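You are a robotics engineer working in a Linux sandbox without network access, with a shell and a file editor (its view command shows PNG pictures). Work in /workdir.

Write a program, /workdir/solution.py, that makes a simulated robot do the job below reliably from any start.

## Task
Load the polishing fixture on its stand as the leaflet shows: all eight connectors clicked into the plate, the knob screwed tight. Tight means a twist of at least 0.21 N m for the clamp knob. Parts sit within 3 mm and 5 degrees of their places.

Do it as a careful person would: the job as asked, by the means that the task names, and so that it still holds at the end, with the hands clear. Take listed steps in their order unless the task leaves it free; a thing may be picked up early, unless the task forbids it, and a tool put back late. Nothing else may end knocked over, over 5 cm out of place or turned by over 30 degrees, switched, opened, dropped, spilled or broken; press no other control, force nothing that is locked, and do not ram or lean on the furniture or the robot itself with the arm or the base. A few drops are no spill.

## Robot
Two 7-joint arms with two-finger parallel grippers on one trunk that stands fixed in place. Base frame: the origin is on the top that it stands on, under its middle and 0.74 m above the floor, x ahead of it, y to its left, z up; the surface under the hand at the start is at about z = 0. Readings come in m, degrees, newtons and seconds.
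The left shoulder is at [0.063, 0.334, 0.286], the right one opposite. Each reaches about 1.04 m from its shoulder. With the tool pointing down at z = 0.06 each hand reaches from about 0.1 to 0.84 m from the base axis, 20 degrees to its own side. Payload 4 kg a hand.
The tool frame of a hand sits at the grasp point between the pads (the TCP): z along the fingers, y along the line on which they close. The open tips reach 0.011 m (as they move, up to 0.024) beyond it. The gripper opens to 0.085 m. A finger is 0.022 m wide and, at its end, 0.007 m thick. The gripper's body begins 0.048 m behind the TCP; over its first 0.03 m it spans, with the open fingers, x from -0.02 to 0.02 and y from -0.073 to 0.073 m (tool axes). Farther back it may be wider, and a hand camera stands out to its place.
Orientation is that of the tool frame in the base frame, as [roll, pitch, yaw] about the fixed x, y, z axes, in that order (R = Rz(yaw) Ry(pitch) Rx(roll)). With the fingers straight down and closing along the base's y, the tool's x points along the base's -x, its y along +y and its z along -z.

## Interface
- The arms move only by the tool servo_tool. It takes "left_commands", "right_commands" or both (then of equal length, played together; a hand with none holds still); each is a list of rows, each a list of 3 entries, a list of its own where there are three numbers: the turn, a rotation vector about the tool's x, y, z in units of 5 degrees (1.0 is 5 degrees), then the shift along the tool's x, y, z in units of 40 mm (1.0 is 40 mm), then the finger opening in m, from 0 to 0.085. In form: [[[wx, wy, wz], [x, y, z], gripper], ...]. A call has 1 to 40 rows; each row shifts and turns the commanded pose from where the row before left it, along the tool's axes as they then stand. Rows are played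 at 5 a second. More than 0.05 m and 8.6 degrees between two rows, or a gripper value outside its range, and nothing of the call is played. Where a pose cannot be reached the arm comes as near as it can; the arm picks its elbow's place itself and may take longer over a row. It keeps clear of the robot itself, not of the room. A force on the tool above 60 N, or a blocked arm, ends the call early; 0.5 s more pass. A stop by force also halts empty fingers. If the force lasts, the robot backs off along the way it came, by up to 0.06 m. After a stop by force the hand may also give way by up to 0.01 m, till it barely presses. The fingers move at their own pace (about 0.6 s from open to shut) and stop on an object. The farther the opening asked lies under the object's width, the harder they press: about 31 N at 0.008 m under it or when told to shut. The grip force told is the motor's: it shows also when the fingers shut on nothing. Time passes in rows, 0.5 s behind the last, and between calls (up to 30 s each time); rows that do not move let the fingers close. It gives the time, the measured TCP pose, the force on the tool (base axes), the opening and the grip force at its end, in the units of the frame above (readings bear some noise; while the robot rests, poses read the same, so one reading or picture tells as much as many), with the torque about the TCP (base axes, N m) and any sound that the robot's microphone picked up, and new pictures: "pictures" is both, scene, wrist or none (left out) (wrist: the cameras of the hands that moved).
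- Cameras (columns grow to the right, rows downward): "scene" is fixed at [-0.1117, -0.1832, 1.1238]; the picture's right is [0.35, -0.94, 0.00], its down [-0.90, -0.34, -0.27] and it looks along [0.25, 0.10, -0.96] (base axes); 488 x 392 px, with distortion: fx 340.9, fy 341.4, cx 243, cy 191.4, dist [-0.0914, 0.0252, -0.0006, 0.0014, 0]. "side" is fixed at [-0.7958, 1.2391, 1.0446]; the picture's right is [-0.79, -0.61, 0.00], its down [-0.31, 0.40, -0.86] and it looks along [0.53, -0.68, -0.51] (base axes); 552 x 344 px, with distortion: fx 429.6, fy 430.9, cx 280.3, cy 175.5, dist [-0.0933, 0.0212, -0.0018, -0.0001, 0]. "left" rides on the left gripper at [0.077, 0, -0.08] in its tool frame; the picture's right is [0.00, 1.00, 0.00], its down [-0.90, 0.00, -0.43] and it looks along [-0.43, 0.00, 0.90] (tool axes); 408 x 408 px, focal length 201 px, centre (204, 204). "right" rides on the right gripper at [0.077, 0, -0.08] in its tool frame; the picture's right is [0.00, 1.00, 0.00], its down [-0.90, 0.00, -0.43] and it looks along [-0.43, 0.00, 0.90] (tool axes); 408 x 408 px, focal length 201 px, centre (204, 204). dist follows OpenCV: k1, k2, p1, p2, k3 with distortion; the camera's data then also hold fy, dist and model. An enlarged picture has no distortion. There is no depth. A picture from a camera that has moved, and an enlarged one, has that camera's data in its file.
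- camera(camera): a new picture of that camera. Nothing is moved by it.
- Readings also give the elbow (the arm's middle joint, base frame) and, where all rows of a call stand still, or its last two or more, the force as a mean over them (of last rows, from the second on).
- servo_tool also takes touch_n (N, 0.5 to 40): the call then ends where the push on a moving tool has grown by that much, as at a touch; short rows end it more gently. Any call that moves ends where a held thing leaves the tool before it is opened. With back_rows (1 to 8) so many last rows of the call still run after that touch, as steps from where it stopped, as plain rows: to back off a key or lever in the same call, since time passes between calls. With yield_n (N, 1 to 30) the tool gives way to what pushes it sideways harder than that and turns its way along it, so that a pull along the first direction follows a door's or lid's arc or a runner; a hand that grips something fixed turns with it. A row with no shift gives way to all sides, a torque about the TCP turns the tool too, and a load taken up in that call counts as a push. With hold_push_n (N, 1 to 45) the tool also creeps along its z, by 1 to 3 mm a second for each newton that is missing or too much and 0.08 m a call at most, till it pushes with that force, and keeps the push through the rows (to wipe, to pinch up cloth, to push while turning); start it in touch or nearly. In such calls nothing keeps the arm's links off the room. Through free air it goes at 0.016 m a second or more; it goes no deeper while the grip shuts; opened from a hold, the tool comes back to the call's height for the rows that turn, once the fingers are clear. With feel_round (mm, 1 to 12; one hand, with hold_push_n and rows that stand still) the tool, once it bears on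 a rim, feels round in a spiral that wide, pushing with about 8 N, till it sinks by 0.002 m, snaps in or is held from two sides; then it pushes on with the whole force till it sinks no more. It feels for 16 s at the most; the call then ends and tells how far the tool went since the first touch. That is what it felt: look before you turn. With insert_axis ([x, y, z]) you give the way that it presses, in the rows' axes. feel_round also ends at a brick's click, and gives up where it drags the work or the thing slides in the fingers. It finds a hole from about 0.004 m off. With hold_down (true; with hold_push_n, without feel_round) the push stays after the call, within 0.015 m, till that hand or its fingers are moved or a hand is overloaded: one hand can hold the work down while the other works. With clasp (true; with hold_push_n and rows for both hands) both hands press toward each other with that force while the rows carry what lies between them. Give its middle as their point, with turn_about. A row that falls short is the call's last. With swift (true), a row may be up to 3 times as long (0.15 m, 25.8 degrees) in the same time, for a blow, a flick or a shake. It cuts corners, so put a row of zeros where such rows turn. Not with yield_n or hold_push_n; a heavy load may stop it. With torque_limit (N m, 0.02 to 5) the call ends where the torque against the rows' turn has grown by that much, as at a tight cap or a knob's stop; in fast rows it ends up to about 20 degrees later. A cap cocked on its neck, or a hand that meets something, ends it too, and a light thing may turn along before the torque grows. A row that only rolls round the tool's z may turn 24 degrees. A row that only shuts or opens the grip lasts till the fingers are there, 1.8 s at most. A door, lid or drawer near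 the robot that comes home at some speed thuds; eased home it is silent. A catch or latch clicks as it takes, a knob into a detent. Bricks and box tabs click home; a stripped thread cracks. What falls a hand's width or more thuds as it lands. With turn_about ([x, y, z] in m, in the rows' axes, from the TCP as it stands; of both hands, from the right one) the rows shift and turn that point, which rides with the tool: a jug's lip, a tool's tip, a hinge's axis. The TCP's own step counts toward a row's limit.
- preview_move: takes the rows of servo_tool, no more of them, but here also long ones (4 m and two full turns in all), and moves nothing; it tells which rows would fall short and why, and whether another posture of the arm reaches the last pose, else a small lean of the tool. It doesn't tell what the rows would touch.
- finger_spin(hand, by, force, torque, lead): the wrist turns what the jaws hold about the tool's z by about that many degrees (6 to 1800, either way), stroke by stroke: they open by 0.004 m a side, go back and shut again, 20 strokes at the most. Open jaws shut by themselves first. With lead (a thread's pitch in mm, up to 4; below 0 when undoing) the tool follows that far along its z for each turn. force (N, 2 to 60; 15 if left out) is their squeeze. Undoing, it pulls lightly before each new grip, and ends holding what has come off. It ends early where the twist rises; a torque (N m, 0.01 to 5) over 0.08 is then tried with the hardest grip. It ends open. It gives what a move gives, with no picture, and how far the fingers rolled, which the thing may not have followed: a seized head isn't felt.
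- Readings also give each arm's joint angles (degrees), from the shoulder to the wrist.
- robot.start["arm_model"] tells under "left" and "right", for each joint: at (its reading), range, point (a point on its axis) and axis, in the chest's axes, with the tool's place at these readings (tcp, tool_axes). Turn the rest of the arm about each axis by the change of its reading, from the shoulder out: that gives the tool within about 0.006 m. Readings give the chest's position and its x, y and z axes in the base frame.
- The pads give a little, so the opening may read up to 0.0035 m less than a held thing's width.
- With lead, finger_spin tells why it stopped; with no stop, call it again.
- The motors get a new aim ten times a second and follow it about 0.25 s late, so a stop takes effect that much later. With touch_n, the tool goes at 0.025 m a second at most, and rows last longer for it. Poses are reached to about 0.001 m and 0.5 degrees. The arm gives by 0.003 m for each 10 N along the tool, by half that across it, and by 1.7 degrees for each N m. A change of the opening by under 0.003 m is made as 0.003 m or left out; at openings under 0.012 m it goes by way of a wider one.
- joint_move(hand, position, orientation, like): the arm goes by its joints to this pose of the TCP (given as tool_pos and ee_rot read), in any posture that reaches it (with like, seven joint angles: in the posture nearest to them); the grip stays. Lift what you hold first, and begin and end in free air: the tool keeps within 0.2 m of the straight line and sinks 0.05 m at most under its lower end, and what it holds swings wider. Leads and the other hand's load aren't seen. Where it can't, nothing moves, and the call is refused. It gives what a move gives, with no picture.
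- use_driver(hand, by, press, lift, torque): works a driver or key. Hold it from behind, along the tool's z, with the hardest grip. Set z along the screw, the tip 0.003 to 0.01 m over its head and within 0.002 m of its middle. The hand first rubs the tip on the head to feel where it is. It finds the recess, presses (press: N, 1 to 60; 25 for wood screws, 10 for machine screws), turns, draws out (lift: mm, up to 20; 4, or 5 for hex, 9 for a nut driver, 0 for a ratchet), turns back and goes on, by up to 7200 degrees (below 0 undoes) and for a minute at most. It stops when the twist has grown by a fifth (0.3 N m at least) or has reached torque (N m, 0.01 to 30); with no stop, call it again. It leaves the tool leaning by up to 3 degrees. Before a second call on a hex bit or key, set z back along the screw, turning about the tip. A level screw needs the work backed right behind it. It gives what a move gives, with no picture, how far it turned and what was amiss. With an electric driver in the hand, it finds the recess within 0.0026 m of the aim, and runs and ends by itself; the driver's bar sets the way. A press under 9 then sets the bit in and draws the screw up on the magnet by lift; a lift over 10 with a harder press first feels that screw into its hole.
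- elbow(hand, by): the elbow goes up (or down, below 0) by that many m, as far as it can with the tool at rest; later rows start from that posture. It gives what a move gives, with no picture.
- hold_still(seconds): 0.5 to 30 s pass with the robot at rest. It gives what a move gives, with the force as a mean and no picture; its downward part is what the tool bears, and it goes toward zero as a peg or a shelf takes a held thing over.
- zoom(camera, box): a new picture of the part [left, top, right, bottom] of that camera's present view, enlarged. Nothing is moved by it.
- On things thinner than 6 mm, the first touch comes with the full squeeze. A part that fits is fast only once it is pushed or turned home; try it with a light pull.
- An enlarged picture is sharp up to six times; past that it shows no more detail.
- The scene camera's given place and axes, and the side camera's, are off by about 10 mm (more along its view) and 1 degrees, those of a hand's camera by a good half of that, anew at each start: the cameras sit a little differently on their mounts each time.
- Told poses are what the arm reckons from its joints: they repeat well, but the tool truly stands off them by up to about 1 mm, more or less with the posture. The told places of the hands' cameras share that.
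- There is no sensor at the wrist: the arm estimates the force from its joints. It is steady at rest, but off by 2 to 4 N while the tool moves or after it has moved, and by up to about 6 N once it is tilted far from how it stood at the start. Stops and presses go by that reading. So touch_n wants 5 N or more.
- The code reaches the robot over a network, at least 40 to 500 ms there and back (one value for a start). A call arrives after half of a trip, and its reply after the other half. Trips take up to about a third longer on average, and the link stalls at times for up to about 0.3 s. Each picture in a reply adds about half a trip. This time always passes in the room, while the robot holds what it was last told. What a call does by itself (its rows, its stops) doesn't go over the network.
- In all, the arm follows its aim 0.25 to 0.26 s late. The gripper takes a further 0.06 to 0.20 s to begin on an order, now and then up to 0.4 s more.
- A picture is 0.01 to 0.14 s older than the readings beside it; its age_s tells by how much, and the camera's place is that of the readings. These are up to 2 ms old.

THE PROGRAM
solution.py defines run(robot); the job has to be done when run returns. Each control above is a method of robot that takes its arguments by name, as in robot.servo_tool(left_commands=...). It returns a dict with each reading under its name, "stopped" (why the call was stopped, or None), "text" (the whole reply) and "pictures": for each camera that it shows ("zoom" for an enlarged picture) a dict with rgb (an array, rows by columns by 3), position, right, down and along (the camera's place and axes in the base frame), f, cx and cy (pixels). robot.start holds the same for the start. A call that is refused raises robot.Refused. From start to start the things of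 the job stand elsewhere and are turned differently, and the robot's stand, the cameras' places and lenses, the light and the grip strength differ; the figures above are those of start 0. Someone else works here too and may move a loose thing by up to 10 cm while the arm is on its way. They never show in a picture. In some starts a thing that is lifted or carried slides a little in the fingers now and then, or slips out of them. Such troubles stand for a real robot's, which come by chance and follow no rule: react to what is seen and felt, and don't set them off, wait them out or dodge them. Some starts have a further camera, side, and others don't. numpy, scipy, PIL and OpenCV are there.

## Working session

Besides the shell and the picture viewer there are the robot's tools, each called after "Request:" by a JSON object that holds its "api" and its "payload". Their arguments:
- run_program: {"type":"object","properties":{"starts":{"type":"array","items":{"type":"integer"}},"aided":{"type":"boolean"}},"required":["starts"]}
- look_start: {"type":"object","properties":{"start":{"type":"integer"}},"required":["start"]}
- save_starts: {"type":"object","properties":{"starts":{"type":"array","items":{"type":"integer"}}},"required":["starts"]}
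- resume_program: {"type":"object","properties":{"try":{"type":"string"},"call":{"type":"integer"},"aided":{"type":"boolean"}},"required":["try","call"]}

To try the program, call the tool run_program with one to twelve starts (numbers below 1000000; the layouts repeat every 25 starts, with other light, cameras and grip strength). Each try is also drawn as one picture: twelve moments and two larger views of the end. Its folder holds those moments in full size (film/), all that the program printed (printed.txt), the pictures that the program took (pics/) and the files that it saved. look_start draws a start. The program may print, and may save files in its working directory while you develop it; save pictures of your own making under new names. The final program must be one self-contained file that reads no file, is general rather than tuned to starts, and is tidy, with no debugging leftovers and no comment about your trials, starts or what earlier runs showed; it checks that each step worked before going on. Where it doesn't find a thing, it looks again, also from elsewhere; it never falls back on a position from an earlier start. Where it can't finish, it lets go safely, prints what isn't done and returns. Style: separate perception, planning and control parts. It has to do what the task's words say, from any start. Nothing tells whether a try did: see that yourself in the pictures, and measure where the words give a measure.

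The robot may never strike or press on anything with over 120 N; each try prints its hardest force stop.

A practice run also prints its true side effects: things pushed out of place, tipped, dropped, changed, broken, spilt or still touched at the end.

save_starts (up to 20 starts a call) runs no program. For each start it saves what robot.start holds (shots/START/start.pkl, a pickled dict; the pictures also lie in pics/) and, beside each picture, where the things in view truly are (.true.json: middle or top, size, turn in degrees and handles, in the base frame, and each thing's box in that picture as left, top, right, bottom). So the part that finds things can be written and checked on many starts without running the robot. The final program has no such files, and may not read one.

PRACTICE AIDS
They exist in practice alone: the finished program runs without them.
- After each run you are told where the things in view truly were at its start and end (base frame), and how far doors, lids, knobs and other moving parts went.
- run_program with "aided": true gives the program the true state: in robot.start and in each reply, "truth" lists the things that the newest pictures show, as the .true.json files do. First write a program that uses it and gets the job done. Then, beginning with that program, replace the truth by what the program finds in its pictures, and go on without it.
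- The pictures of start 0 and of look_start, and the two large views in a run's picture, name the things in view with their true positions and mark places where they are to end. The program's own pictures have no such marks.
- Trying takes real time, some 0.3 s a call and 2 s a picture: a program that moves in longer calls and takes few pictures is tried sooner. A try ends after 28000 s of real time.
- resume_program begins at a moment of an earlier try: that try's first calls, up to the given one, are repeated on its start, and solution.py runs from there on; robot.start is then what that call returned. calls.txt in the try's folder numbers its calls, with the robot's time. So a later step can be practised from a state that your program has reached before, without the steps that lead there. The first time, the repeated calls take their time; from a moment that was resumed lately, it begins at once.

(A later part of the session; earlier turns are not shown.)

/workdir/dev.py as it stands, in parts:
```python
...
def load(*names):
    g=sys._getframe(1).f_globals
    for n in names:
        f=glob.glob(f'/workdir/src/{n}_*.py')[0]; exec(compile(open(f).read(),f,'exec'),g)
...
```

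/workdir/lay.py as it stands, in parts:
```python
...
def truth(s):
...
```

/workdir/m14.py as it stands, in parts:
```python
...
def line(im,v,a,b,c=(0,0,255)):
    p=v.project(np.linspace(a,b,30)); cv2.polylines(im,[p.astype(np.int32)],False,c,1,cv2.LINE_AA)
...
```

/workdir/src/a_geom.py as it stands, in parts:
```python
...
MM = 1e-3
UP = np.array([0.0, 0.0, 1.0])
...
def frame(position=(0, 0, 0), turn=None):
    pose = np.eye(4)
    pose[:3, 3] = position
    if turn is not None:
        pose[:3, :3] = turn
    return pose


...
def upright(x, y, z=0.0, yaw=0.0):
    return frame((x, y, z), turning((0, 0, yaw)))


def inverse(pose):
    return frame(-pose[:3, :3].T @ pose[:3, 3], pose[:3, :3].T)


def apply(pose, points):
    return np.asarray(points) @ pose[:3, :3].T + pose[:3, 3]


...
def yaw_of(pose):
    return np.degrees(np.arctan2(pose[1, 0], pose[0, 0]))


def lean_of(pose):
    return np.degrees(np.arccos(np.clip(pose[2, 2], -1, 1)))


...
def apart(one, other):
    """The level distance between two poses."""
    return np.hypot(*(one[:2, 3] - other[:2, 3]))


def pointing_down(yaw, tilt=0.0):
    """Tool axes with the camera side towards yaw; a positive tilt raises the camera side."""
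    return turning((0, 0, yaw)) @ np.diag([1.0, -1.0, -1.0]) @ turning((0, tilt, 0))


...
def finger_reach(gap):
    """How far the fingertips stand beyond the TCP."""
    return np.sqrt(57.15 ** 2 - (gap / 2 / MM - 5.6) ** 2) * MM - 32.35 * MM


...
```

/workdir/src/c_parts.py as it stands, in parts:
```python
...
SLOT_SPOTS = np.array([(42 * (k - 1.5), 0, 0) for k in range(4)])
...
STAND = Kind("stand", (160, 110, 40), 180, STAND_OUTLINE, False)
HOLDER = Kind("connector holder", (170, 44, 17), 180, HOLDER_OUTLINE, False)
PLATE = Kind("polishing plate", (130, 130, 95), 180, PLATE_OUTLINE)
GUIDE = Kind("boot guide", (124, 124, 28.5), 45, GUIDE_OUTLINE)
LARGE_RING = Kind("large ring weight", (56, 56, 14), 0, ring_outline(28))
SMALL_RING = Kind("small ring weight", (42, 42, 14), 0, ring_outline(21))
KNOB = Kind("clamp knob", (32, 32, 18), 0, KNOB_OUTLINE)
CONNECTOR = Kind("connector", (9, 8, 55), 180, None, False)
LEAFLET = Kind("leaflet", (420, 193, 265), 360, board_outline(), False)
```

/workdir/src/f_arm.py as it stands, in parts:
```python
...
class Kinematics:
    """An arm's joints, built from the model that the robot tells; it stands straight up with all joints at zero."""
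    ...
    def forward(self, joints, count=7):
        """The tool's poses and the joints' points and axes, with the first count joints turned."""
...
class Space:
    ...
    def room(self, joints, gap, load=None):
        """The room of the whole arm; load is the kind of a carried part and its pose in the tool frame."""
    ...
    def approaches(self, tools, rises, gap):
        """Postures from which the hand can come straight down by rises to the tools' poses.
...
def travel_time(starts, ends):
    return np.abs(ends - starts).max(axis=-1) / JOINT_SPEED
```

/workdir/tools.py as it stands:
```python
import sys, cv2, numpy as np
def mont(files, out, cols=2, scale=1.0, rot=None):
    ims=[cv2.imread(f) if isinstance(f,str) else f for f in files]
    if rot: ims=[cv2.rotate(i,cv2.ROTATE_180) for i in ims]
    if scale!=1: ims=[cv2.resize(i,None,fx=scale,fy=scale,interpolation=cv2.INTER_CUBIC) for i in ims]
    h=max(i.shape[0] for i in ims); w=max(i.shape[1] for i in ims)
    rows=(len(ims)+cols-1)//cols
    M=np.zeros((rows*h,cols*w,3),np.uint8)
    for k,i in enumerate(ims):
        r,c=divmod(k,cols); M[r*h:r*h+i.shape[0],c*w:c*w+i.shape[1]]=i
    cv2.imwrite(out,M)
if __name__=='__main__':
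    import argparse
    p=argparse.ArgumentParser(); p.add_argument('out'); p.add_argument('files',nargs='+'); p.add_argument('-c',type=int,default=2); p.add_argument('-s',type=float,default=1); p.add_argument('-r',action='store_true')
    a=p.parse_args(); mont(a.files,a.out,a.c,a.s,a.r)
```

```bash
cd /workdir && cat src/f_arm.py; cat xbase.py dev.py lay.py
```

```text
# ======================================================================================================
# Planning
# ======================================================================================================

TWISTS = np.array([0, -20, 20, -45, 45, -70, 70, -100, 100])
JOINT_SPEED = 20.0
FAR = 0.03


def rotations(axis, angles):
    cross = np.cross(np.eye(3), axis)
    angles = np.radians(angles)[..., None, None]
    return np.eye(3) + np.sin(angles) * cross + (1 - np.cos(angles)) * (cross @ cross)


class Kinematics:
    """An arm's joints, built from the model that the robot tells; it stands straight up with all joints at zero."""

    def __init__(self, model, chest):
        self.limits = np.array(model["range"], float)
        self.axes, self.points = unit(np.array(model["axis"], float)), apply(chest, model["point"])
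        self.home = chest @ frame(model["tcp"], Rotation.from_matrix(np.transpose(model["tool_axes"])).as_matrix())
        self.axes = self.axes @ chest[:3, :3].T
        (self.home,), (self.points,), (self.axes,) = self.forward(-np.array([model["at"]]))
        self.shoulder = self.points[1]
        self.upper, self.fore = np.diff(self.points[[1, 3, 5], 2])
        self.hand = np.linalg.norm(self.home[:3, 3] - self.points[5])

    def forward(self, joints, count=7):
        """The tool's poses and the joints' points and axes, with the first count joints turned."""
        turn, shift = np.tile(np.eye(3), (len(joints), 1, 1)), np.zeros((len(joints), 3))
        points, axes = np.zeros((2, len(joints), 7, 3))
        for k in range(7):
            points[:, k], axes[:, k] = turn @ self.points[k] + shift, turn @ self.axes[k]
            if k < count:
                turn = turn @ rotations(self.axes[k], joints[:, k])
                shift = points[:, k] - turn @ self.points[k]
        tools = np.tile(np.eye(4), (len(joints), 1, 1))
        tools[:, :3, :3], tools[:, :3, 3] = turn @ self.home[:3, :3], turn @ self.home[:3, 3] + shift
        return tools, points, axes

    def solve(self, tools, twists):
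        """The joint angles that reach the tools' poses with the third joint at twists; nan where there are none."""
        wrists = tools[:, :3, 3] - self.hand * tools[:, :3, 2]
        x, y, z = (wrists - self.shoulder).T
        sign = np.sign(self.axes[:, 2])
        bend = np.arccos(np.clip((x * x + y * y + z * z - self.upper ** 2 - self.fore ** 2) / (2 * self.upper * self.fore), -1, 0.995))
        swing = np.radians(twists) * sign[2]
        ahead, aside = self.fore * np.sin(bend) * (np.cos(swing), np.sin(swing))
        level = np.sqrt(np.maximum(x * x + y * y - aside ** 2, 1e-6))
        joints = np.zeros((len(tools), 7))
        joints[:, :4] = np.degrees([sign[0] * (np.arctan2(y, x) - np.arctan2(aside, level)),
                                    np.arctan2(level, z) - np.arctan2(ahead, self.upper + self.fore * np.cos(bend)),
                                    np.radians(twists), bend]).T
        for _ in range(3):
            _, points, axes = self.forward(joints, 4)
            slopes = np.cross(axes[:, [0, 1, 3]], points[:, 5:6] - points[:, [0, 1, 3]])
            step = np.linalg.solve(slopes @ slopes.transpose(0, 2, 1) + 1e-6 * np.eye(3), slopes @ (wrists - points[:, 5])[..., None])
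            joints[:, [0, 1, 3]] += np.clip(np.degrees(step[..., 0]), -15, 15)
        straight, points, _ = self.forward(joints, 4)
        rest = self.home[:3, :3] @ straight[:, :3, :3].transpose(0, 2, 1) @ tools[:, :3, :3] @ self.home[:3, :3].T
        joints[:, 4:] = np.degrees([sign[4] * np.arctan2(rest[:, 1, 2], rest[:, 0, 2]), np.arccos(np.clip(rest[:, 2, 2], -1, 1)),
                                    sign[6] * np.arctan2(rest[:, 2, 1], -rest[:, 2, 0])]).T
        joints[np.linalg.norm(wrists - points[:, 5], axis=1) > MM] = np.nan
        return joints

    def postures(self, tools):
        """For each pose, the joint angles of each twist with the wrist bent either way."""
        joints = self.solve(np.repeat(tools, len(TWISTS), axis=0), np.tile(TWISTS, len(tools))).reshape(len(tools), -1, 7)
        flipped = joints * (1, 1, 1, 1, 1, -1, 1) + (0, 0, 0, 0, 180, 0, 180)
        return (np.concatenate([joints, flipped], axis=1) + 180) % 360 - 180

    def strain(self, joints):
        """What a posture costs for being near a joint's end or a straight wrist or elbow; inf if it is too near."""
        room = np.minimum(joints - self.limits[:, 0], self.limits[:, 1] - joints) / (6, 6, 6, 2.5, 6, 4, 8)
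        room = np.concatenate([room, np.abs(joints[..., [3, 5]]) / (18, 11)], axis=-1)
        cost = 6 * np.sum(np.clip(1.5 - room / 2, 0, 1) ** 2, axis=-1) + np.abs(joints[..., 2]) / 45
        return np.where(np.all(room > 1, axis=-1), cost, np.inf)


def balls(points, radius):
    """Obstacles are balls: rows of x, y, z and radius. These are given in millimetres."""
    points = np.reshape(points, (-1, 3))
    return np.column_stack([points, np.broadcast_to(radius, len(points))]) * MM


def rod_balls(start, end, radius):
    return balls(np.linspace(start, end, int(np.linalg.norm(np.subtract(end, start)) / (0.7 * np.min(radius))) + 2), radius)


def sheet_balls(corner, one, other, radius):
    """A parallelogram from its corner along two sides."""
    steps = [np.linspace(0, 1, int(np.linalg.norm(side) / (1.4 * radius)) + 2) for side in (one, other)]
    return balls([np.add(corner, np.multiply(a, one) + np.multiply(b, other)) for a, b in itertools.product(*steps)], radius)


def disc_balls(radius, height, size):
    rings = np.linspace(0, radius - 0.75 * size, int(radius / size / 1.3) + 1)
    return balls([ring * heading(angle) + height * UP for ring in rings
                  for angle in np.linspace(0, 360, int(5 * ring / size) + 1, endpoint=False)], size)


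def moved_balls(pose, group, grow=0.0):
    return np.column_stack([apply(pose, group[:, :3]), group[:, 3] + grow])


def leaflet_balls():
    side, back = np.array([205.0, 0, 0]), np.array([0, 90.0, 0])
    foot, top = np.add(LEAFLET_FOOT, (0, 6, -3)), np.add(LEAFLET_TOP, (0, 4, -5))
    cheeks = [rod_balls(sign * side + foot + share * (top - foot), sign * side + back + share * (top - back), 13)[::2]
              for sign in (-1, 1) for share in np.linspace(0, 0.9, 12)]
    return np.vstack([sheet_balls(foot - side, 2 * side, top - foot, 13), sheet_balls(back - 0.9 * side, 1.8 * side, top - back - 20 * UP, 28), *cheeks])


BODIES = {
    STAND: np.vstack([sheet_balls((-73, -48, -2), (146, 0, 0), (0, 96, 0), 12), disc_balls(39, 23, 10), balls([(-26, 0, 35), (26, 0, 35)], 6)]),
    HOLDER: np.vstack([sheet_balls((-79, -16, 0), (158, 0, 0), (0, 32, 0), 9), balls(SLOT_SPOTS + 8 * UP, 11)]),
    PLATE: np.vstack([disc_balls(65, 5, 8), balls((0, 0, 18), 14), rod_balls((0, 0, 30), (0, 0, 78), 6.5), rod_balls((0, 0, 84), (0, 0, 91), 4.7)]),
    GUIDE: np.vstack([disc_balls(62, -1, 7), balls([(0, 0, 10), (0, 0, 14)], 16)]),
    LARGE_RING: disc_balls(28, 6, 9),
    SMALL_RING: disc_balls(21, 6, 9),
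    KNOB: balls((0, 0, 5), 17),
    CONNECTOR: np.vstack([rod_balls((0, 0, 4), (0, 0, 21), 5.8), rod_balls((0, 0, 27), (0, 0, 40), 4), rod_balls((0, 0, 44), (0, 0, 53), 2.8)]),
    LEAFLET: leaflet_balls(),
}
PARTITION = sheet_balls((-900, 25, 0), (1800, 0, 0), (0, 0, 320), 45)
MAST = np.vstack([disc_balls(52, 25, 25), sheet_balls((-95, -10, 80), (130, 0, 0), (0, 20, 0), 28),
                  rod_balls((-10, 0, 100), (-160, 0, 710), 26), rod_balls((-160, 0, 710), (-140, 0, 850), 30), balls((-130, 0, 880), 90)])
HAND_BODY = np.array([box((-40, 40), (-40, 40), (-130, -78)), box((0, 70), (-22, 22), (-120, -86)), box((55, 108), (-24, 24), (-118, -70)),
                      box((0, 86), (-56, 56), (-175, -128)), box((-55, 0), (-30, 30), (-122, -80))])
LINK_RADII = np.array([0.055, 0.052, 0.048])


def link_ends(tools, points):
    """The ends of upper arm, forearm and wrist."""
    return np.concatenate([points[:, [1, 3, 5]], (tools[:, :3, 3] - 0.135 * tools[:, :3, 2])[:, None]], axis=1)


def hand_room(tools, gap, obstacles):
    """For each pose, the distance from the hand to the nearest obstacle, up to FAR. Each pose may have its own."""
    boxes = np.vstack([finger_boxes(gap), HAND_BODY])
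    local = (obstacles[..., :3] - tools[:, None, :3, 3]) @ tools[:, :3, :3]
    radii = np.broadcast_to(obstacles[..., 3], local.shape[:2])
    outside = np.maximum(boxes[:, 0].min(axis=0) - local, local - boxes[:, 1].max(axis=0)).max(axis=-1)
    near = np.nonzero(outside < radii + FAR)
    points, least = local[near].astype(np.float32), np.inf
    for low, high in boxes.astype(np.float32):
        least = np.minimum(least, np.sum(np.square(points - np.clip(points, low, high)), axis=-1))
    room = np.full(len(tools), FAR)
    np.minimum.at(room, near[0], np.sqrt(least) - radii[near])
    return room


def hand_height(tools, gap):
    """For each pose, the height of the hand's lowest corner."""
    boxes = np.vstack([finger_boxes(gap), HAND_BODY])
    return tools[:, 2, 3] + np.min(tools[:, 2, :3] @ boxes.mean(axis=1).T - np.abs(tools[:, 2, :3]) @ (boxes[:, 1] - boxes[:, 0]).T / 2, axis=1)


def rod_room(starts, ends, obstacles):
    """For each rod, the distance from its axis to the nearest obstacle."""
    lengths = np.linalg.norm(ends - starts, axis=1, keepdims=True)
    ways, centres = (ends - starts) / lengths, obstacles[:, :3]
    along = ways @ centres.T - np.sum(ways * starts, axis=1, keepdims=True)
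    square = np.sum(centres ** 2, axis=1) - 2 * starts @ centres.T + np.sum(starts ** 2, axis=1, keepdims=True)
    nearest = np.clip(along, 0, lengths)
    return np.min(np.sqrt(np.abs(square - 2 * along * nearest + nearest ** 2)) - obstacles[:, 3], axis=1, initial=1.0)


def load_room(poses, kind, obstacles):
    """For each pose of a carried part, its distance to the nearest obstacle or the table, up to FAR."""
    local = (obstacles[:, :3] - poses[:, None, :3, 3]) @ poses[:, :3, :3]
    half = kind.size[2] * MM / 2
    aside = np.maximum(np.hypot(local[..., 0], local[..., 1]) - kind.radius, 0)
    room = np.hypot(aside, np.maximum(np.abs(local[..., 2] - half) - half, 0)) - obstacles[:, 3]
    lowest = poses[:, 2, 3] + np.minimum(2 * half * poses[:, 2, 2], 0) - kind.radius * np.hypot(poses[:, 2, 0], poses[:, 2, 1])
    return np.minimum(room.min(axis=1, initial=FAR), lowest)


def column_balls(kinematics):
    return rod_balls(kinematics.points[0] * (1, 1, 0) / MM, kinematics.shoulder / MM, 52)


def arm_balls(kinematics, joints):
    """An arm as an obstacle to the other one."""
    tools, points, _ = kinematics.forward(np.array([joints]))
    ends = link_ends(tools, points)[0] / MM
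    hand = balls([(0, 0, -110), (75, 0, -100), (55, 0, -150), (0, 45, -55), (0, -45, -55), (0, 35, -10), (0, -35, -10)], 55)
    return np.vstack([column_balls(kinematics), moved_balls(tools[0], hand), *[rod_balls(a, b, 62) for a, b in zip(ends, ends[1:])]])


class Space:
    """The room that one arm has among obstacles."""

    def __init__(self, kinematics, obstacles, floor=0.0):
        self.kinematics, self.floor = kinematics, floor
        self.others = obstacles[obstacles[:, 2] + obstacles[:, 3] > 0.1]
        self.obstacles = np.vstack([obstacles, column_balls(kinematics)])

    def links_room(self, joints, gap):
        """The room of the links, among the obstacles and to the arm's own hand."""
        tools, points, _ = self.kinematics.forward(joints)
        ends = link_ends(tools, points)
        tall = np.vstack([self.others, column_balls(self.kinematics)])
        rooms = [rod_room(ends[:, k], ends[:, k + 1], tall if k else self.others) - LINK_RADII[k] for k in range(3)]
        upper_arm = np.linspace(ends[:, 0], ends[:, 1], 7, axis=1)
        upper_arm = np.concatenate([upper_arm, np.full((len(joints), 7, 1), LINK_RADII[0])], axis=2)
        return np.min([*rooms, hand_room(tools, gap, upper_arm), ends[..., 2].min(axis=1) - 0.06], axis=0)

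    def room(self, joints, gap, load=None):
        """The room of the whole arm; load is the kind of a carried part and its pose in the tool frame."""
        tools = self.kinematics.forward(joints)[0]
        low, high = tools[:, :3, 3].min(axis=0) - 0.3, tools[:, :3, 3].max(axis=0) + 0.3
        near = self.obstacles[np.all((self.obstacles[:, :3] > low) & (self.obstacles[:, :3] < high), axis=1)]
        rooms = [self.links_room(joints, gap), hand_room(tools, gap, near), hand_height(tools, gap) - self.floor]
        if load:
            rooms.append(load_room(tools @ load[1], load[0], near))
        return np.min(rooms, axis=0)

    def approaches(self, tools, rises, gap):
        """Postures from which the hand can come straight down by rises to the tools' poses.

        Gives their costs, inf where it can't, and the joint angles at the top: one row of them for each pose.
        """
        def raised(share):
            poses = tools.copy()
            poses[:, 2, 3] += share * rises
            return poses

        levels = np.array([self.kinematics.postures(raised(share)) for share in (0, 0.5, 1)])
        cost = self.kinematics.strain(levels).max(axis=0)
        cost[~(np.abs(np.diff(levels, axis=0)).max(axis=(0, 3)) < 40)] = np.inf
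        heights = hand_height(tools, gap)
        cost[heights < self.floor - MM] = np.inf
        for index in np.flatnonzero(np.isfinite(cost).any(axis=1)):
            near = np.linalg.norm(self.obstacles[:, :2] - tools[index, :2, 3], axis=1) - self.obstacles[:, 3] < 0.22
            near &= self.obstacles[:, 2] + self.obstacles[:, 3] > heights[index]
            column = np.array([shifted(tools[index], share * rises[index] * UP) for share in (0, 0.06, 0.14, 0.26, 0.45, 0.7, 1)])
            cost[index] += crowding(hand_room(column, gap, self.obstacles[near]).min(), 1.5 * MM, 15 * MM)
        open_ones = np.nonzero(np.isfinite(cost))
        for level in levels[[0, 2]]:
            for chunk in np.array_split(np.arange(len(open_ones[0])), len(open_ones[0]) // 500 + 1):
                where = open_ones[0][chunk], open_ones[1][chunk]
                cost[where] += crowding(self.links_room(level[where], gap), 8 * MM, FAR) / 2
        return cost, np.nan_to_num(levels[2])


def crowding(room, least, ample):
    """What it costs to have only this much room."""
    return np.where(room < least, np.inf, 12 * np.clip((ample - room) / (ample - least), 0, 1) ** 2)


def travel_time(starts, ends):
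    return np.abs(ends - starts).max(axis=-1) / JOINT_SPEED

import pickle
np.set_printoptions(precision=2,suppress=True,linewidth=170)
LOG=[]
def save(): pickle.dump(LOG,open('log.pkl','wb'))
class XArm:
    def __init__(s,robot,side,mount=None):
        s.robot,s.side=robot,side; s.read(robot.start); s.grip=min(.085,s.gap); s.mount=mount
    def read(s,r):
        s.r=r; s.pose=frame(r[s.side+'_tool_pos'],Rotation.from_euler('xyz',r[s.side+'_ee_rot'],degrees=True).as_matrix())
        s.gap=r[s.side+'_finger_gap']; s.f=np.array(r[s.side+'_force']); s.q=np.array(r[s.side+'_joint angles']); return r
    def tell(s,tag,target=None):
        extra=[l for l in s.r['text'].split('\n') if not l.startswith(('left_','right_','chest','t:','right joints allow','left joints allow'))]
        e='' if target is None else f"err {(s.pose[:3,3]-target[:3,3])/MM} {turn_vector(s.pose[:3,:3]@target[:3,:3].T)}"
        print(tag,s.r['t'],s.pose[:3,3]/MM,e,'F',s.f,'T',s.r[s.side+'_torque'],'gap',s.gap,s.r[s.side+'_finger_force'],s.r['stopped'],extra)
    def calibrate(s):
        pics=[s.robot.zoom(camera=s.side,box=b)['pictures']['zoom'] for b in ([30,220,150,340],[258,220,378,340])]
        s.mount,sc=find_mount(pics,s.gap); print('mount',s.side,sc); LOG.append(dict(tag='mount',side=s.side,mount=s.mount))
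    def rows(s,targets,step=.035,ang=8,still=0):
        at,out=s.pose,[]
        for t in targets:
            w=turn_vector(at[:3,:3].T@t[:3,:3]); d=t[:3,3]-at[:3,3]; n=max(1,int(np.ceil(max(np.linalg.norm(d)/step,np.linalg.norm(w)/ang)))); R=at[:3,:3]
            for i in range(n): out.append([(w/n/5).tolist(),(R.T@d/n/.04).tolist(),float(s.grip)]); R=R@turning(w/n)
            at=t
        return out+[[[0,0,0],[0,0,0],float(s.grip)]]*still
    def go(s,tag,*targets,step=.035,ang=8,still=0,grip=None,**k):
        if grip is not None: s.grip=grip
        rows=s.rows(targets,step,ang,still)
        for i in range(0,len(rows),40):
            s.read(s.robot.servo_tool(**{s.side+'_commands':rows[i:i+40]},**k))
            if s.r['stopped']: break
        if tag: s.tell(tag,targets[-1] if targets else None)
    def look(s,tag,P=None,rad=None):
        if P is None: pic=s.robot.camera(camera=s.side)['pictures'][s.side]
        else:
            c=apply(inverse(s.pose@s.mount),P); h=np.clip(HAND_FOCAL*rad/c[2],34,204); u=np.clip(204+HAND_FOCAL*c[:2]/c[2],h,408-h)
            pic=s.robot.zoom(camera=s.side,box=[int(v) for v in(*(u-h),*(u+h))])['pictures']['zoom']
        LOG.append(dict(tag=tag,side=s.side,pic=pic,mount=s.mount,gap=s.gap,pose=s.pose)); return View(pic,s.mount,s.gap)
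def down(p,yaw,tilt=0): return frame(p,pointing_down(yaw,tilt))
def desc(P): return f"{P[:3,3]/MM} yaw {yaw_of(P):.2f} lean {turn_vector(P[:3,:3]@turning((0,0,-yaw_of(P))))[:2]}"
def fit(tag,v,o,P,spread=(3,3,1,.01,.01,3),w=(14,8,5,3,2,2)):
    f=fit_outline([v],o,P,spread,w); print('  fit',tag,desc(f.pose),round(f.score,2),round(f.seen,2)); return f.pose
import pickle,glob,time,sys,os
import numpy as np,cv2
from tools import mont
np.set_printoptions(precision=2,suppress=True,linewidth=170)
def load(*names):
    g=sys._getframe(1).f_globals
    for n in names:
        f=glob.glob(f'/workdir/src/{n}_*.py')[0]; exec(compile(open(f).read(),f,'exec'),g)
def draw(g,view,outline,pose,w=2,scale=1.0,im=None):
    im=cv2.resize(np.clip(view.image[...,::-1],0,255).astype(np.uint8),None,fx=scale,fy=scale,interpolation=cv2.INTER_CUBIC) if im is None else im
    i,n,f,ok=g['find_edges'](view,outline,pose,w); p=view.project(g['apply'](pose,outline.points[i]))
    good=ok&(np.abs(np.sum((p-f)*n,1))<.8)
    for a,o in zip(p,good): cv2.circle(im,tuple(np.round(((a+.5)*scale-.5)*16).astype(int)),16,(0,255,0) if o else (0,0,255),-1,cv2.LINE_AA,4)
    return im
def fitdims(g,views,make,pose,p,free,windows=(6,4,3,2,2)):
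    from scipy.optimize import least_squares
    p=dict(p); d=np.zeros(3+3*len(views))
    def at(d,k): return g['frame'](pose[:3,3]+np.array([d[0],d[1],0])*1e-3+d[3+3*k:6+3*k]*1e-3,g['turning']((0,0,d[2]))@pose[:3,:3])
    for w in windows:
        E=[g['find_edges'](v,make(p),at(d,k),w) for k,v in enumerate(views)]
        def res(x):
            o=make(dict(p,**dict(zip(free,x)))); dd=x[len(free):]
            return np.concatenate([np.sum((v.project(g['apply'](at(dd,k),o.points[i]))-f)*n,1)[ok] for k,(v,(i,n,f,ok)) in enumerate(zip(views,E))]+[dd[3:]/.15])
        r=least_squares(res,np.concatenate([[p[k] for k in free],d]),loss='cauchy',f_scale=max(.3,w/6),max_nfev=8)
        p.update(zip(free,r.x)); d=r.x[len(free):]
    print({k:round(float(p[k]),2) for k in free},d[:3],'med',round(np.median(np.abs(r.fun)),2))
    return p,[at(d,k) for k in range(len(views))]
import json,glob,pickle,numpy as np
def truth(s):
    T={}; C={}
    for f in glob.glob(f'/workdir/shots/{s}/pics/*.true.json'):
        d=json.load(open(f))
        for t in d['things']:
            if t['name']=='cured connector': C[tuple(t['centre'])]=t
            else: T[t['name']]=t
    T['conn']=list(C.values())
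    return T
if __name__=='__main__':
    N=['polishing plate','boot guide','large ring weight','small ring weight','clamp knob','far connector holder','near connector holder','leaflet']
    for s in range(20):
        T=truth(s); print(s,len(T['conn']),' | '.join((f"{n.split()[0][:3]} {T[n]['centre'][0]:.2f},{T[n]['centre'][1]:.2f}"+(f",{T[n]['yaw']:.0f}" if n[-3:] in('der','let') else '')) if n in T else '-' for n in N))
```

View /workdir/start0/pics/000_scene.png

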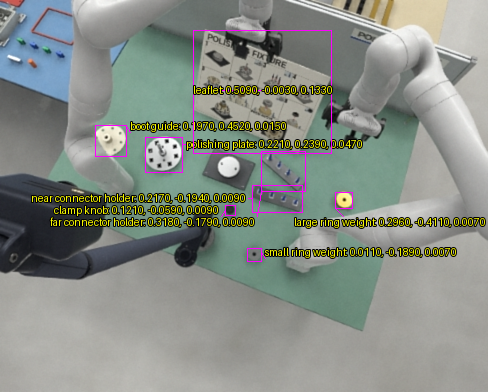

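```bash
cd /workdir && python3 lay.py && cat m15.py && cat exp.py && cat runs/010_start0/printed.txt | tail -30 && ls runs
```

```text
0 8 pol 0.22,0.24 | boo 0.20,0.45 | lar 0.30,-0.41 | sma 0.01,-0.19 | cla 0.12,-0.06 | far 0.32,-0.18,-112 | nea 0.22,-0.19,-86 | lea 0.51,-0.00,-93
1 7 pol 0.12,0.17 | boo 0.32,0.43 | lar 0.48,-0.34 | sma 0.32,-0.25 | cla 0.35,0.29 | far 0.22,-0.24,-110 | - | lea 0.47,0.03,-92
2 8 pol 0.05,-0.14 | boo -0.17,-0.10 | lar 0.37,-0.52 | sma 0.65,-0.33 | cla 0.36,-0.22 | far 0.42,-0.40,-19 | nea 0.24,-0.39,-25 | lea 0.46,-0.05,-37
3 7 pol 0.21,0.19 | boo 0.26,0.45 | lar 0.28,-0.43 | sma 0.49,-0.26 | cla 0.34,0.16 | far 0.33,-0.19,-88 | nea 0.17,-0.11,-86 | lea 0.49,0.06,-88
4 8 pol 0.02,0.17 | boo 0.28,0.46 | lar 0.19,-0.34 | sma 0.31,-0.12 | cla 0.22,0.20 | far 0.21,-0.15,-70 | - | lea 0.48,-0.00,-84
5 8 pol 0.14,-0.02 | boo 0.16,0.17 | lar 0.41,-0.45 | sma 0.32,-0.56 | cla 0.25,0.06 | far 0.28,-0.41,-99 | nea 0.16,-0.39,-105 | lea 0.48,-0.13,-101
6 8 pol 0.13,0.16 | boo 0.25,0.36 | lar 0.21,-0.38 | sma 0.36,-0.37 | cla 0.36,0.32 | far 0.24,-0.19,-84 | - | lea 0.50,-0.01,-79
7 8 pol 0.24,0.03 | boo 0.36,0.27 | lar 0.21,-0.61 | sma 0.42,-0.52 | cla 0.44,0.01 | far 0.30,-0.44,-75 | nea 0.16,-0.38,-79 | lea 0.46,-0.24,-92
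8 8 pol 0.23,0.26 | boo 0.22,0.45 | lar 0.18,-0.37 | sma 0.20,-0.27 | cla 0.34,0.09 | far 0.30,-0.14,-76 | - | lea 0.49,0.07,-91
9 8 pol 0.13,0.16 | boo 0.20,0.35 | lar 0.29,-0.43 | sma 0.39,-0.37 | cla 0.47,0.19 | far 0.34,-0.18,-81 | nea 0.18,-0.21,-117 | lea 0.49,-0.06,-89
10 8 pol 0.25,0.10 | boo 0.46,0.26 | lar 0.22,-0.52 | sma 0.31,-0.53 | cla 0.36,-0.07 | far 0.35,-0.31,-95 | - | lea 0.88,-0.18,90
11 8 pol 0.18,0.20 | boo 0.23,0.40 | lar 0.30,-0.40 | sma 0.05,-0.13 | cla 0.37,0.23 | far 0.34,-0.18,-69 | nea 0.22,-0.19,-85 | lea 0.52,-0.08,-89
12 8 pol 0.16,0.16 | boo 0.29,0.40 | lar 0.15,-0.43 | sma 0.09,-0.18 | cla 0.38,0.08 | far 0.35,-0.23,-99 | nea 0.23,-0.22,-88 | lea 0.52,-0.05,-91
13 8 pol 0.25,0.32 | boo 0.22,0.55 | lar -0.01,-0.24 | sma 0.26,-0.22 | cla 0.07,0.13 | far 0.28,-0.09,-57 | nea 0.11,-0.01,-73 | lea 0.46,0.05,-91
14 8 pol 0.11,-0.10 | boo -0.09,-0.21 | lar 0.42,-0.59 | sma 0.49,-0.32 | cla 0.29,-0.14 | far 0.44,-0.40,-54 | nea 0.33,-0.46,-66 | lea 0.38,0.02,-40
15 8 pol 0.20,0.17 | boo 0.29,0.39 | lar 0.41,-0.35 | sma 0.39,-0.20 | cla 0.50,0.27 | far 0.30,-0.19,-84 | nea 0.18,-0.24,-98 | lea 0.53,-0.08,-87
16 8 pol 0.22,-0.03 | boo 0.12,0.19 | lar 0.06,-0.48 | sma 0.39,-0.48 | cla 0.40,0.05 | far 0.33,-0.34,-99 | nea 0.20,-0.43,-74 | lea 0.51,-0.20,-91
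17 8 pol 0.24,0.27 | boo 0.30,0.49 | lar 0.17,-0.41 | sma 0.01,-0.21 | cla 0.30,0.14 | far 0.30,-0.11,-93 | - | lea 0.48,0.10,-86
18 8 pol 0.12,0.10 | boo 0.36,0.30 | lar 0.29,-0.47 | sma 0.43,-0.34 | cla 0.37,0.13 | far 0.26,-0.29,-98 | nea 0.18,-0.33,-89 | lea 0.52,-0.07,-89
19 8 pol 0.15,0.18 | boo 0.21,0.40 | lar 0.16,-0.39 | sma 0.10,-0.22 | cla 0.29,0.14 | far 0.33,-0.19,-94 | nea 0.20,-0.19,-76 | lea 0.47,-0.01,-89
from dev import *
from lay import truth
load('a','b','c','d'); G=globals()
K=[STAND,HOLDER,PLATE,GUIDE,LARGE_RING,SMALL_RING,KNOB]; out={}
for s in range(20):
    st=pickle.load(open(f'shots/{s}/start.pkl','rb')); T=truth(s); t0=time.time()
    marks=[(k,upright(*t['centre'][:2],0,t['yaw'])) for n,t in T.items() for k in K if n.endswith(k.name)]
    v=View(st['pictures']['scene']); D,sc=find_drift(v,marks); v=View(st['pictures']['scene'],drift=D)
    tm=TableMap(v,(.25,-.05),.7); line=''; found=[]
    for k in K:
        for g in tm.guesses(k,4):
            f=fit_on_table(v,k,g,True); d=min([apart(f.pose,p) for kk,p in marks if kk is k]+[9])
            line+=f" {k.name.split()[0][:3]}:{f.score:.2f}/{d*1000:.0f}"
            if f.score>.6 and k in(STAND,HOLDER): found.append((k.name,f.pose,f.score))
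    lf=max([fit_leaflet([v],p,20) for p in guess_leaflet(v)],key=lambda f:f.score); C=mat_corners(v)
    out[s]=dict(found=found,leaflet=lf.pose,corners=C,wall=find_partition(C,lf.pose))
    print(s,round(sc,2),((lf.pose[:3,3]-[*T['leaflet']['centre'][:2],0])/MM).round(),line,round(time.time()-t0,1))
pickle.dump(out,open('found.pkl','wb'))
def run(robot):
    R=XArm(robot,'right',MOUNTS['right']); R.grip=0.0; print([k for k in robot.start])
    A=R.pose
    for i in range(14):
        R.go('d%d'%i,shifted(R.pose,-.0015*UP if i else -.003*UP),still=2)
        if i in(4,7,10,13): R.look('d%d'%i,apply(R.pose,[0,0,.03]),.075)
    print(R.r['text'])
    save()
d6 55.3 [299.   18.6  78.8] err [0.  0.1 1.1] [-0.1  0.  -0.1] F [ 0.3 -1.9 11. ] T [-0.37, 0.12, 0.25] gap 0.0088 31.2 None []
d7 56.5 [299.4  18.6  78.8] err [0.4 0.  1.5] [0.1 0.1 0.1] F [-0.7 -1.1 13.1] T [-0.38, 0.09, 0.29] gap 0.0088 31.1 None []
d8 57.7 [299.4  18.7  78.5] err [0.  0.1 1.2] [-0.1  0.  -0.1] F [-0.8 -2.8 16. ] T [-0.45, 0.09, 0.27] gap 0.0088 31.0 None []
d9 58.9 [299.4  18.6  77.6] err [ 0.  -0.1  0.6] [ 0.1 -0.   0.1] F [-1.4 -2.1 17.6] T [-0.38, 0.07, 0.26] gap 0.0088 30.4 None []
d10 60.0 [299.5  18.9  77.2] err [0.1 0.3 1.1] [-0.1  0.  -0.1] F [-1.4 -3.7 20.3] T [-0.42, 0.07, 0.29] gap 0.0088 30.4 None []
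d11 61.3 [299.7  18.9  76.6] err [0.2 0.  0.9] [ 0.1 -0.   0.1] F [-2.  -3.3 22.2] T [-0.35, 0.08, 0.32] gap 0.0088 30.4 None []
d12 62.4 [299.6  18.9  73.5] err [-0.1  0.  -1.6] [0. 0. 0.] F [-1.6 -2.3 17.3] T [-0.39, 0.04, 0.32] gap 0.0091 31.0 None ['heard: snap']
d13 63.6 [299.7  19.1  72.7] err [0.1 0.2 0.7] [ 0.1 -0.  -0. ] F [-1.6 -2.8 18.6] T [-0.37, 0.09, 0.33] gap 0.0091 31.1 None []
t: 63.6
left_tool_pos: [0.3102, 0.6051, 0.4186]
left_ee_rot: [-180.0, 0.1, -179.9]
left_force: [0.3, -1.8, 1.4]
left_mean force: [0.22, -1.8, 1.37]
left_torque: [0.21, -0.04, 0.09]
left_finger_gap: 0.0851
left_finger_force: 0.1
left_joint angles: [83.5, -46.7, 62.5, 78.7, 46.8, 117.6, 175.4]
left_elbow: [0.035, 0.6321, 0.5779]
right_tool_pos: [0.2997, 0.0191, 0.0727]
right_ee_rot: [-179.4, 0.1, -0.1]
right_force: [-1.6, -2.8, 18.6]
right_mean force: [-1.8, -2.78, 18.87]
right_torque: [-0.37, 0.09, 0.33]
right_finger_gap: 0.0091
right_finger_force: 31.1
right_joint angles: [93.9, 47.5, 61.6, 111.2, -52.9, 55.2, -6.0]
right_elbow: [0.0471, -0.0159, 0.5659]
right joints allow a turn about the tool's z of: [180.0, -290.0]
chest position: [0.0001, -0.0001, 0.2859]
chest axes: [[1.0, 0.0, 0.0002], [0.0, 1.0, 0.0], [-0.0002, 0.0, 1.0]]
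002_start0
003_start0
004_start0
005_start0
006_start0
007_start14
007_start16
007_start2
007_start7
008_start0
008_start11
008_start3
009_start0
010_start0
```

```bash
cd /workdir && cat > src/e_world.py <<'EOF'


@dataclass(eq=False)
class Thing:
    """A part and its place, in the base frame or in that of what carries it: another part or a hand."""
    kind: Kind
    place: np.ndarray
    carrier: object = None

    @property
    def pose(self):
        return self.place if self.carrier is None else self.carrier.pose @ self.place

    def put(self, pose, carrier=None):
        self.place, self.carrier = pose if carrier is None else inverse(carrier.pose) @ pose, carrier


@dataclass
class World:
    """What is known of the bench."""
    things: list = field(default_factory=list)
    mat: np.ndarray = None
    partition: np.ndarray = None

    def all(self, kind):
        return [thing for thing in self.things if thing.kind is kind]

    def one(self, kind):
        return next(iter(self.all(kind)), None)

    def on(self, carrier):
        return [thing for thing in self.things if thing.carrier is carrier]
EOF
cat > src/g_plan.py <<'EOF'


PATH_MARGIN = 15 * MM
MOST_LEAN = 35


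def line_points(start, end, step=2.5):
    return np.linspace(start, end, int(np.abs(end - start).max() / step) + 2)


class PathSearch:
    """Joint paths with room to spare, by two trees that grow towards each other."""

    def __init__(self, space, gap, load, start, end):
        self.space, self.gap, self.load = space, gap, load
        self.ends = np.array([start, end])
        self.spare = space.room(self.ends, gap, load) - MM
        self.random = np.random.default_rng(0)

    def free(self, joints):
        """Near its ends, a path may have as little room as they have."""
        distances = np.abs(joints[:, None] - self.ends).max(axis=2)
        margin = np.minimum(PATH_MARGIN, np.min(self.spare + distances * 0.4 * MM, axis=1))
        free = self.space.room(joints, self.gap, self.load) >= margin
        if self.load:
            poses = self.space.kinematics.forward(np.vstack([self.ends, joints]))[0] @ self.load[1]
            leans = np.array([lean_of(pose) for pose in poses])
            free &= leans[2:] < leans[:2].max() + MOST_LEAN
        return free

    def clear(self, start, end):
        points = line_points(start, end)
        return self.free(points[::5]).all() and self.free(points).all()

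    def grow(self, tree, aim, most):
        """Grow the tree from its nearest node towards the aim; tells whether it got there."""
        path = min(tree, key=lambda path: np.linalg.norm(path[-1] - aim))
        points = line_points(path[-1], aim)
        reached = np.append(self.free(points[:most]), False).argmin()
        if reached > 2 or reached == len(points):
            tree.append(path + [points[reached - 1]])
        return reached == len(points)

    def shortened(self, path):
        for _ in range(3):
            points = np.vstack([np.linspace(a, b, 3, endpoint=False) for a, b in zip(path, path[1:])] + [path[-1]])[::-1]
            path, index = [points[0]], 0
            while index < len(points) - 1:
                index = next((k for k in range(len(points) - 1, index + 1, -1) if self.clear(points[index], points[k])), index + 1)
                path.append(points[index])
        return path[::-1]

    def find(self, rounds=400):
        start, end = self.ends
        if self.clear(start, end):
            return [start, end]
        trees = [[[start]], [[end]]]
        low, high = self.space.kinematics.limits.T + [[4], [-4]]
        for count in range(rounds):
            one, other = trees[count % 2], trees[1 - count % 2]
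            aim = start + self.random.random() * (end - start) + self.random.normal(0, min(15 + count / 2, 70), 7)
            self.grow(one, np.clip(aim, low, high), 16)
            if self.grow(other, one[-1][-1], None):
                return self.shortened(trees[0][-1] + trees[1][-1][-2::-1])
        return None


def in_legs(kinematics, path):
    """The path's stops, with more of them where the tool would stray far from the straight line."""
    stops = []
    for start, end in zip(path, path[1:]):
        track = kinematics.forward(np.linspace(start, end, 13))[0][:, :3, 3]
        strays = np.linalg.norm(track - np.linspace(track[0], track[-1], 13), axis=1).max() > 0.16
        sinks = track[:, 2].min() < track[[0, -1], 2].min() - 0.035
        stops += in_legs(kinematics, [start, (start + end) / 2, end]) if strays or sinks else [end]
    return stops


@dataclass(frozen=True)
class Grip:
    """How a kind is held, in mm: its widths along y and x, the height of the fingertips over its bottom,
    how far behind the tips its axis crosses the pads, and how much wider than it the fingers open."""
    widths: tuple
    tips: float
    inset: float
    spare: float

    @property
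    def yaws(self):
        return range(0, 360, 15 if len(self.widths) == 1 else 90)

    def width(self, yaw):
        return self.widths[yaw // 90 % len(self.widths)] * MM

    def opening(self):
        return (max(self.widths) + self.spare) * MM

    def grasp(self, yaw, tilt):
        """The tool's pose in the part's frame."""
        turn = pointing_down(yaw, tilt)
        height = self.tips - self.inset * turn[2, 2] + 11 * abs(turn[2, 0])
        return frame(height * MM * UP - (finger_reach(self.width(yaw)) - self.inset * MM) * turn[:, 2], turn)


GRIPS = {PLATE: Grip((12,), 41, 12, 24), CONNECTOR: Grip((8, 9), 15, 3, 8), GUIDE: Grip((30,), 7, 6, 14),
         LARGE_RING: Grip((56,), 3.5, 2, 14), SMALL_RING: Grip((42,), 3, 2, 14), KNOB: Grip((32,), 3, 2, 14)}
TILT_COSTS = {0: 0, 15: 5, -15: 7, 30: 12, -30: 16, 45: 24}
HOVER = 0.145
ARM_CHANGE_COST = 7


def rise_over(pose):
    """How far a part is lifted from this pose before it travels."""
    return max(HOVER - pose[2, 3], 0.06)


@dataclass
class Stance:
    """A way to come down on a part: the index of its pose, the grasp's yaw and tilt, the joints above it and the cost."""
    index: int
    yaw: int
    tilt: int
    joints: np.ndarray
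    cost: float


@dataclass
class Transfer:
    side: str
    pick: Stance
    place: Stance
    cost: float


def stances(space, kind, poses, tilts, shunned=()):
    grip = GRIPS[kind]
    keys = list(itertools.product(range(len(poses)), grip.yaws, tilts))
    tools = np.array([poses[index] @ grip.grasp(yaw, tilt) for index, yaw, tilt in keys])
    costs, joints = space.approaches(tools, np.array([rise_over(poses[key[0]]) for key in keys]), grip.opening())
    for posture in shunned:
        costs[np.abs(joints - posture).max(axis=2) < 20] = np.inf
    return [Stance(*keys[row], joints[row, column], costs[row, column])
            for row in range(len(keys)) for column in np.argsort(costs[row])[:6] if np.isfinite(costs[row, column])]


def pair_up(side, joints, picks, places, period):
    """The cheapest transfer for each pair of start and goal that one grasp can join."""
    def columns(group):
        return [np.array([getattr(stance, name) for stance in group]) for name in ("index", "yaw", "tilt", "joints", "cost")]

    if not picks or not places:
        return []
    (starts, yaws, tilts, above, costs), (goals, goal_yaws, goal_tilts, goal_above, goal_costs) = columns(picks), columns(places)
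    costs = costs + travel_time(joints, above) + [TILT_COSTS[tilt] for tilt in tilts]
    rows, columns = np.nonzero((tilts[:, None] == goal_tilts) & ((yaws[:, None] - goal_yaws) % (period or 1) == 0))
    totals = costs[rows] + goal_costs[columns] + travel_time(above[rows], goal_above[columns])
    order = np.argsort(totals)
    firsts = np.unique((starts[rows] * (goals.max() + 1) + goals[columns])[order], return_index=True)[1]
    return [Transfer(side, picks[rows[k]], places[columns[k]], totals[k]) for k in order[firsts]]
EOF
cat > p1.py <<'EOF'
from dev import *
from lay import truth
load('a','b','c','d','e','f','g'); G=globals()
F=pickle.load(open('found.pkl','rb'))
def build(s):
    st=pickle.load(open(f'shots/{s}/start.pkl','rb')); T=truth(s); W=World(); f=F[s]
    for n,t in T.items():
        for k in (HOLDER,PLATE,GUIDE,LARGE_RING,SMALL_RING,KNOB):
            if n.endswith(k.name): W.things.append(Thing(k,upright(*t['centre'][:2],0,t['yaw'])))
    for n,p,sc in f['found']:
        if n=='stand' and not W.one(STAND): W.things.append(Thing(STAND,upright(*p[:2,3],0,yaw_of(p))))
        if n!='stand' and len(W.all(HOLDER))<2 and apart(p,W.one(HOLDER).pose)>.04: W.things.append(Thing(HOLDER,upright(*p[:2,3],0,yaw_of(p))))
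    if len(W.all(HOLDER))<2:
        H=W.one(HOLDER); c=np.array([t['centre'] for t in T['conn'] if abs(apply(inverse(H.pose),t['centre'])[1])>.02])
        W.things.append(Thing(HOLDER,upright(*c.mean(0)[:2],0,np.degrees(np.arctan2(*np.linalg.svd(c[:,:2]-c[:,:2].mean(0))[2][0][::-1])))))
    for H in W.all(HOLDER):
        for sp in SLOT_SPOTS: W.things.append(Thing(CONNECTOR,frame((sp+8*UP)*MM),H))
    W.things.append(Thing(LEAFLET,upright(*f['leaflet'][:2,3],0,yaw_of(f['leaflet'])))); W.partition=f['wall']; W.mat=f['corners']
    chest=frame(st['chest position'],np.transpose(st['chest axes']))
    K={sd:Kinematics(st['arm_model'][sd],chest) for sd in('left','right')}
    return st,W,K
if __name__=='__main__':
    for s in range(20):
        st,W,K=build(s); S=W.one(STAND); L=W.one(LEAFLET)
        print(s,None if S is None else (S.pose[:2,3],round(yaw_of(S.pose))),round(yaw_of(L.pose)),None if S is None else apply(inverse(L.pose),S.pose[:3,3]),np.array(st['left_joint angles']).round(),np.array(st['right_joint angles']).round())
    print(K['left'].limits.T,K['left'].axes,K['right'].axes)
    for sd in K:
        print(K[sd].forward(np.array([[0,-10,0,95,0,70,0],[60,-10,0,95,0,70,0.]]))[0][:,:3,3])
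    print({k.name:len(v) for k,v in BODIES.items()},len(PARTITION),len(MAST))
EOF
python3 p1.py
```

```text
0 (array([ 0.25, -0.  ]), 90) -93 [ 0.01 -0.25  0.  ] [ 34.  29. -10.  55.   5.  96. 138.] [110. -33.  65. 103.  29.  92. 132.]
1 (array([ 0.26, -0.  ]), 90) -92 [ 0.04 -0.22  0.  ] [ 18.   9. -21.  89.   3.  83. 141.] [-22.  33. -62.  84.  29.  80. 140.]
2 (array([ 0.25, -0.24]), 135) -37 [-0.05 -0.28  0.  ] [ 36.  40. -23.  56.  14.  87. 125.] [  27.   14.   63.   88.  -12.   86. -144.]
3 (array([ 0.26, -0.  ]), 90) -88 [ 0.05 -0.24  0.  ] [ 17.  22. -22.  78.   8.  81. 141.] [-39.  33. -75.  91.  32.  81. 141.]
4 (array([0.21, 0.05]), 90) -84 [-0.08 -0.27  0.  ] [-34.  27. -82.  87.  27.  89. 132.] [-13.  17. -48.  86.  13.  82. 144.]
5 (array([ 0.25, -0.2 ]), 90) -101 [ 0.11 -0.21  0.  ] [ 46.  34.   6.  47.  -4.  99. 139.] [   3.   18.   39.   89.  -12.   76. -143.]
6 (array([0.25, 0.  ]), 90) -79 [-0.06 -0.24  0.  ] [  1.  22. -38.  87.  14.  76. 140.] [-42.  25. -88.  86.  25.  93. 135.]
7 (array([ 0.25, -0.2 ]), 90) -92 [-0.04 -0.21  0.  ] [ 34.  45. -11.  42.   8.  94. 139.] [  20.   13.   52.   92.  -10.   80. -147.]
8 (array([0.21, 0.05]), 90) -91 [ 0.03 -0.29  0.  ] [ -4.  21. -43.  85.  14.  80. 140.] [-38.  35. -82.  82.  34.  92. 139.]
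9 (array([ 0.25, -0.  ]), 90) -89 [-0.07 -0.24  0.  ] [ 10.  35. -32.  64.  18.  85. 141.] [-39.  36. -79.  90.  36.  84. 137.]
10 (array([ 0.25, -0.1 ]), 90) -87 [-0.07 -0.25  0.  ] [ 40.  46.   4.  41.  -3.  94. 143.] [ -23.   16.   19.   87.   -5.   78. -138.]
11 (array([ 0.25, -0.  ]), 90) -89 [-0.09 -0.27  0.  ] [ 15.   9. -24.  88.   4.  84. 140.] [-24.  12. -52.  90.  10.  83. 152.]
12 (array([ 0.25, -0.  ]), 90) -91 [-0.05 -0.27  0.  ] [ 11.  35. -32.  63.  18.  87. 141.] [113. -31.  67. 100.  29.  93. 132.]
13 (array([0.2, 0.1]), 90) -91 [-0.05 -0.26  0.  ] [-15.   8. -35.  96.   5.  77. 159.] [ 22.  10. -19.  86.   4.  84. 139.]
14 (array([ 0.25, -0.24]), 135) -40 [ 0.07 -0.28  0.  ] [ 36.  42.   0.  43.   0.  94. 144.] [  28.   20.   64.   98.  -18.   74. -140.]
15 (array([0.25, 0.  ]), 90) -87 [-0.09 -0.27  0.  ] [  5.  22. -33.  87.  12.  75. 141.] [-32.  21. -73.  88.  20.  86. 139.]
16 (array([ 0.25, -0.2 ]), 90) -91 [ 0.01 -0.26  0.  ] [ 38.  43.   3.  45.  -2.  92. 144.] [ -14.   12.   26.   94.   -5.   76. -139.]
17 (array([0.2 , 0.05]), 90) -86 [ 0.03 -0.28  0.  ] [ -7.  15. -36.  92.   9.  77. 149.] [-12.  16. -46.  86.  11.  83. 146.]
18 (array([ 0.25, -0.1 ]), 90) -89 [ 0.03 -0.26  0.  ] [ 46.  37.   2.  41.  -1. 102. 135.] [  -1.    5.   30.   94.   -2.   82. -149.]
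19 (array([ 0.25, -0.  ]), 90) -90 [-0.01 -0.22  0.  ] [ 29.  25. -10.  62.   4.  94. 142.] [114. -31.  69. 100.  28.  92. 132.]
[[-175. -126. -175.    2. -175. -117. -175.]
 [ 175.  126.  175.  145.  175.  117.  175.]] [[ 0.  0. -1.]
 [ 0.  1.  0.]
 [-0. -0.  1.]
 [ 0.  1. -0.]
 [-0. -0.  1.]
 [ 0.  1. -0.]
 [-0.  0.  1.]] [[ 0.  0.  1.]
 [-0.  1.  0.]
 [-0.  0. -1.]
 [-0.  1.  0.]
 [-0.  0. -1.]
 [-0.  1.  0.]
 [-0.  0. -1.]]
[[0.43 0.33 0.45]
 [0.24 0.01 0.45]]
[[ 0.43 -0.33  0.45]
 [ 0.24 -0.01  0.45]]
{'stand': 106, 'connector holder': 60, 'polishing plate': 150, 'boot guide': 148, 'large ring weight': 19, 'small ring weight': 9, 'clamp knob': 1, 'connector': 18, 'leaflet': 674} 210 63
```

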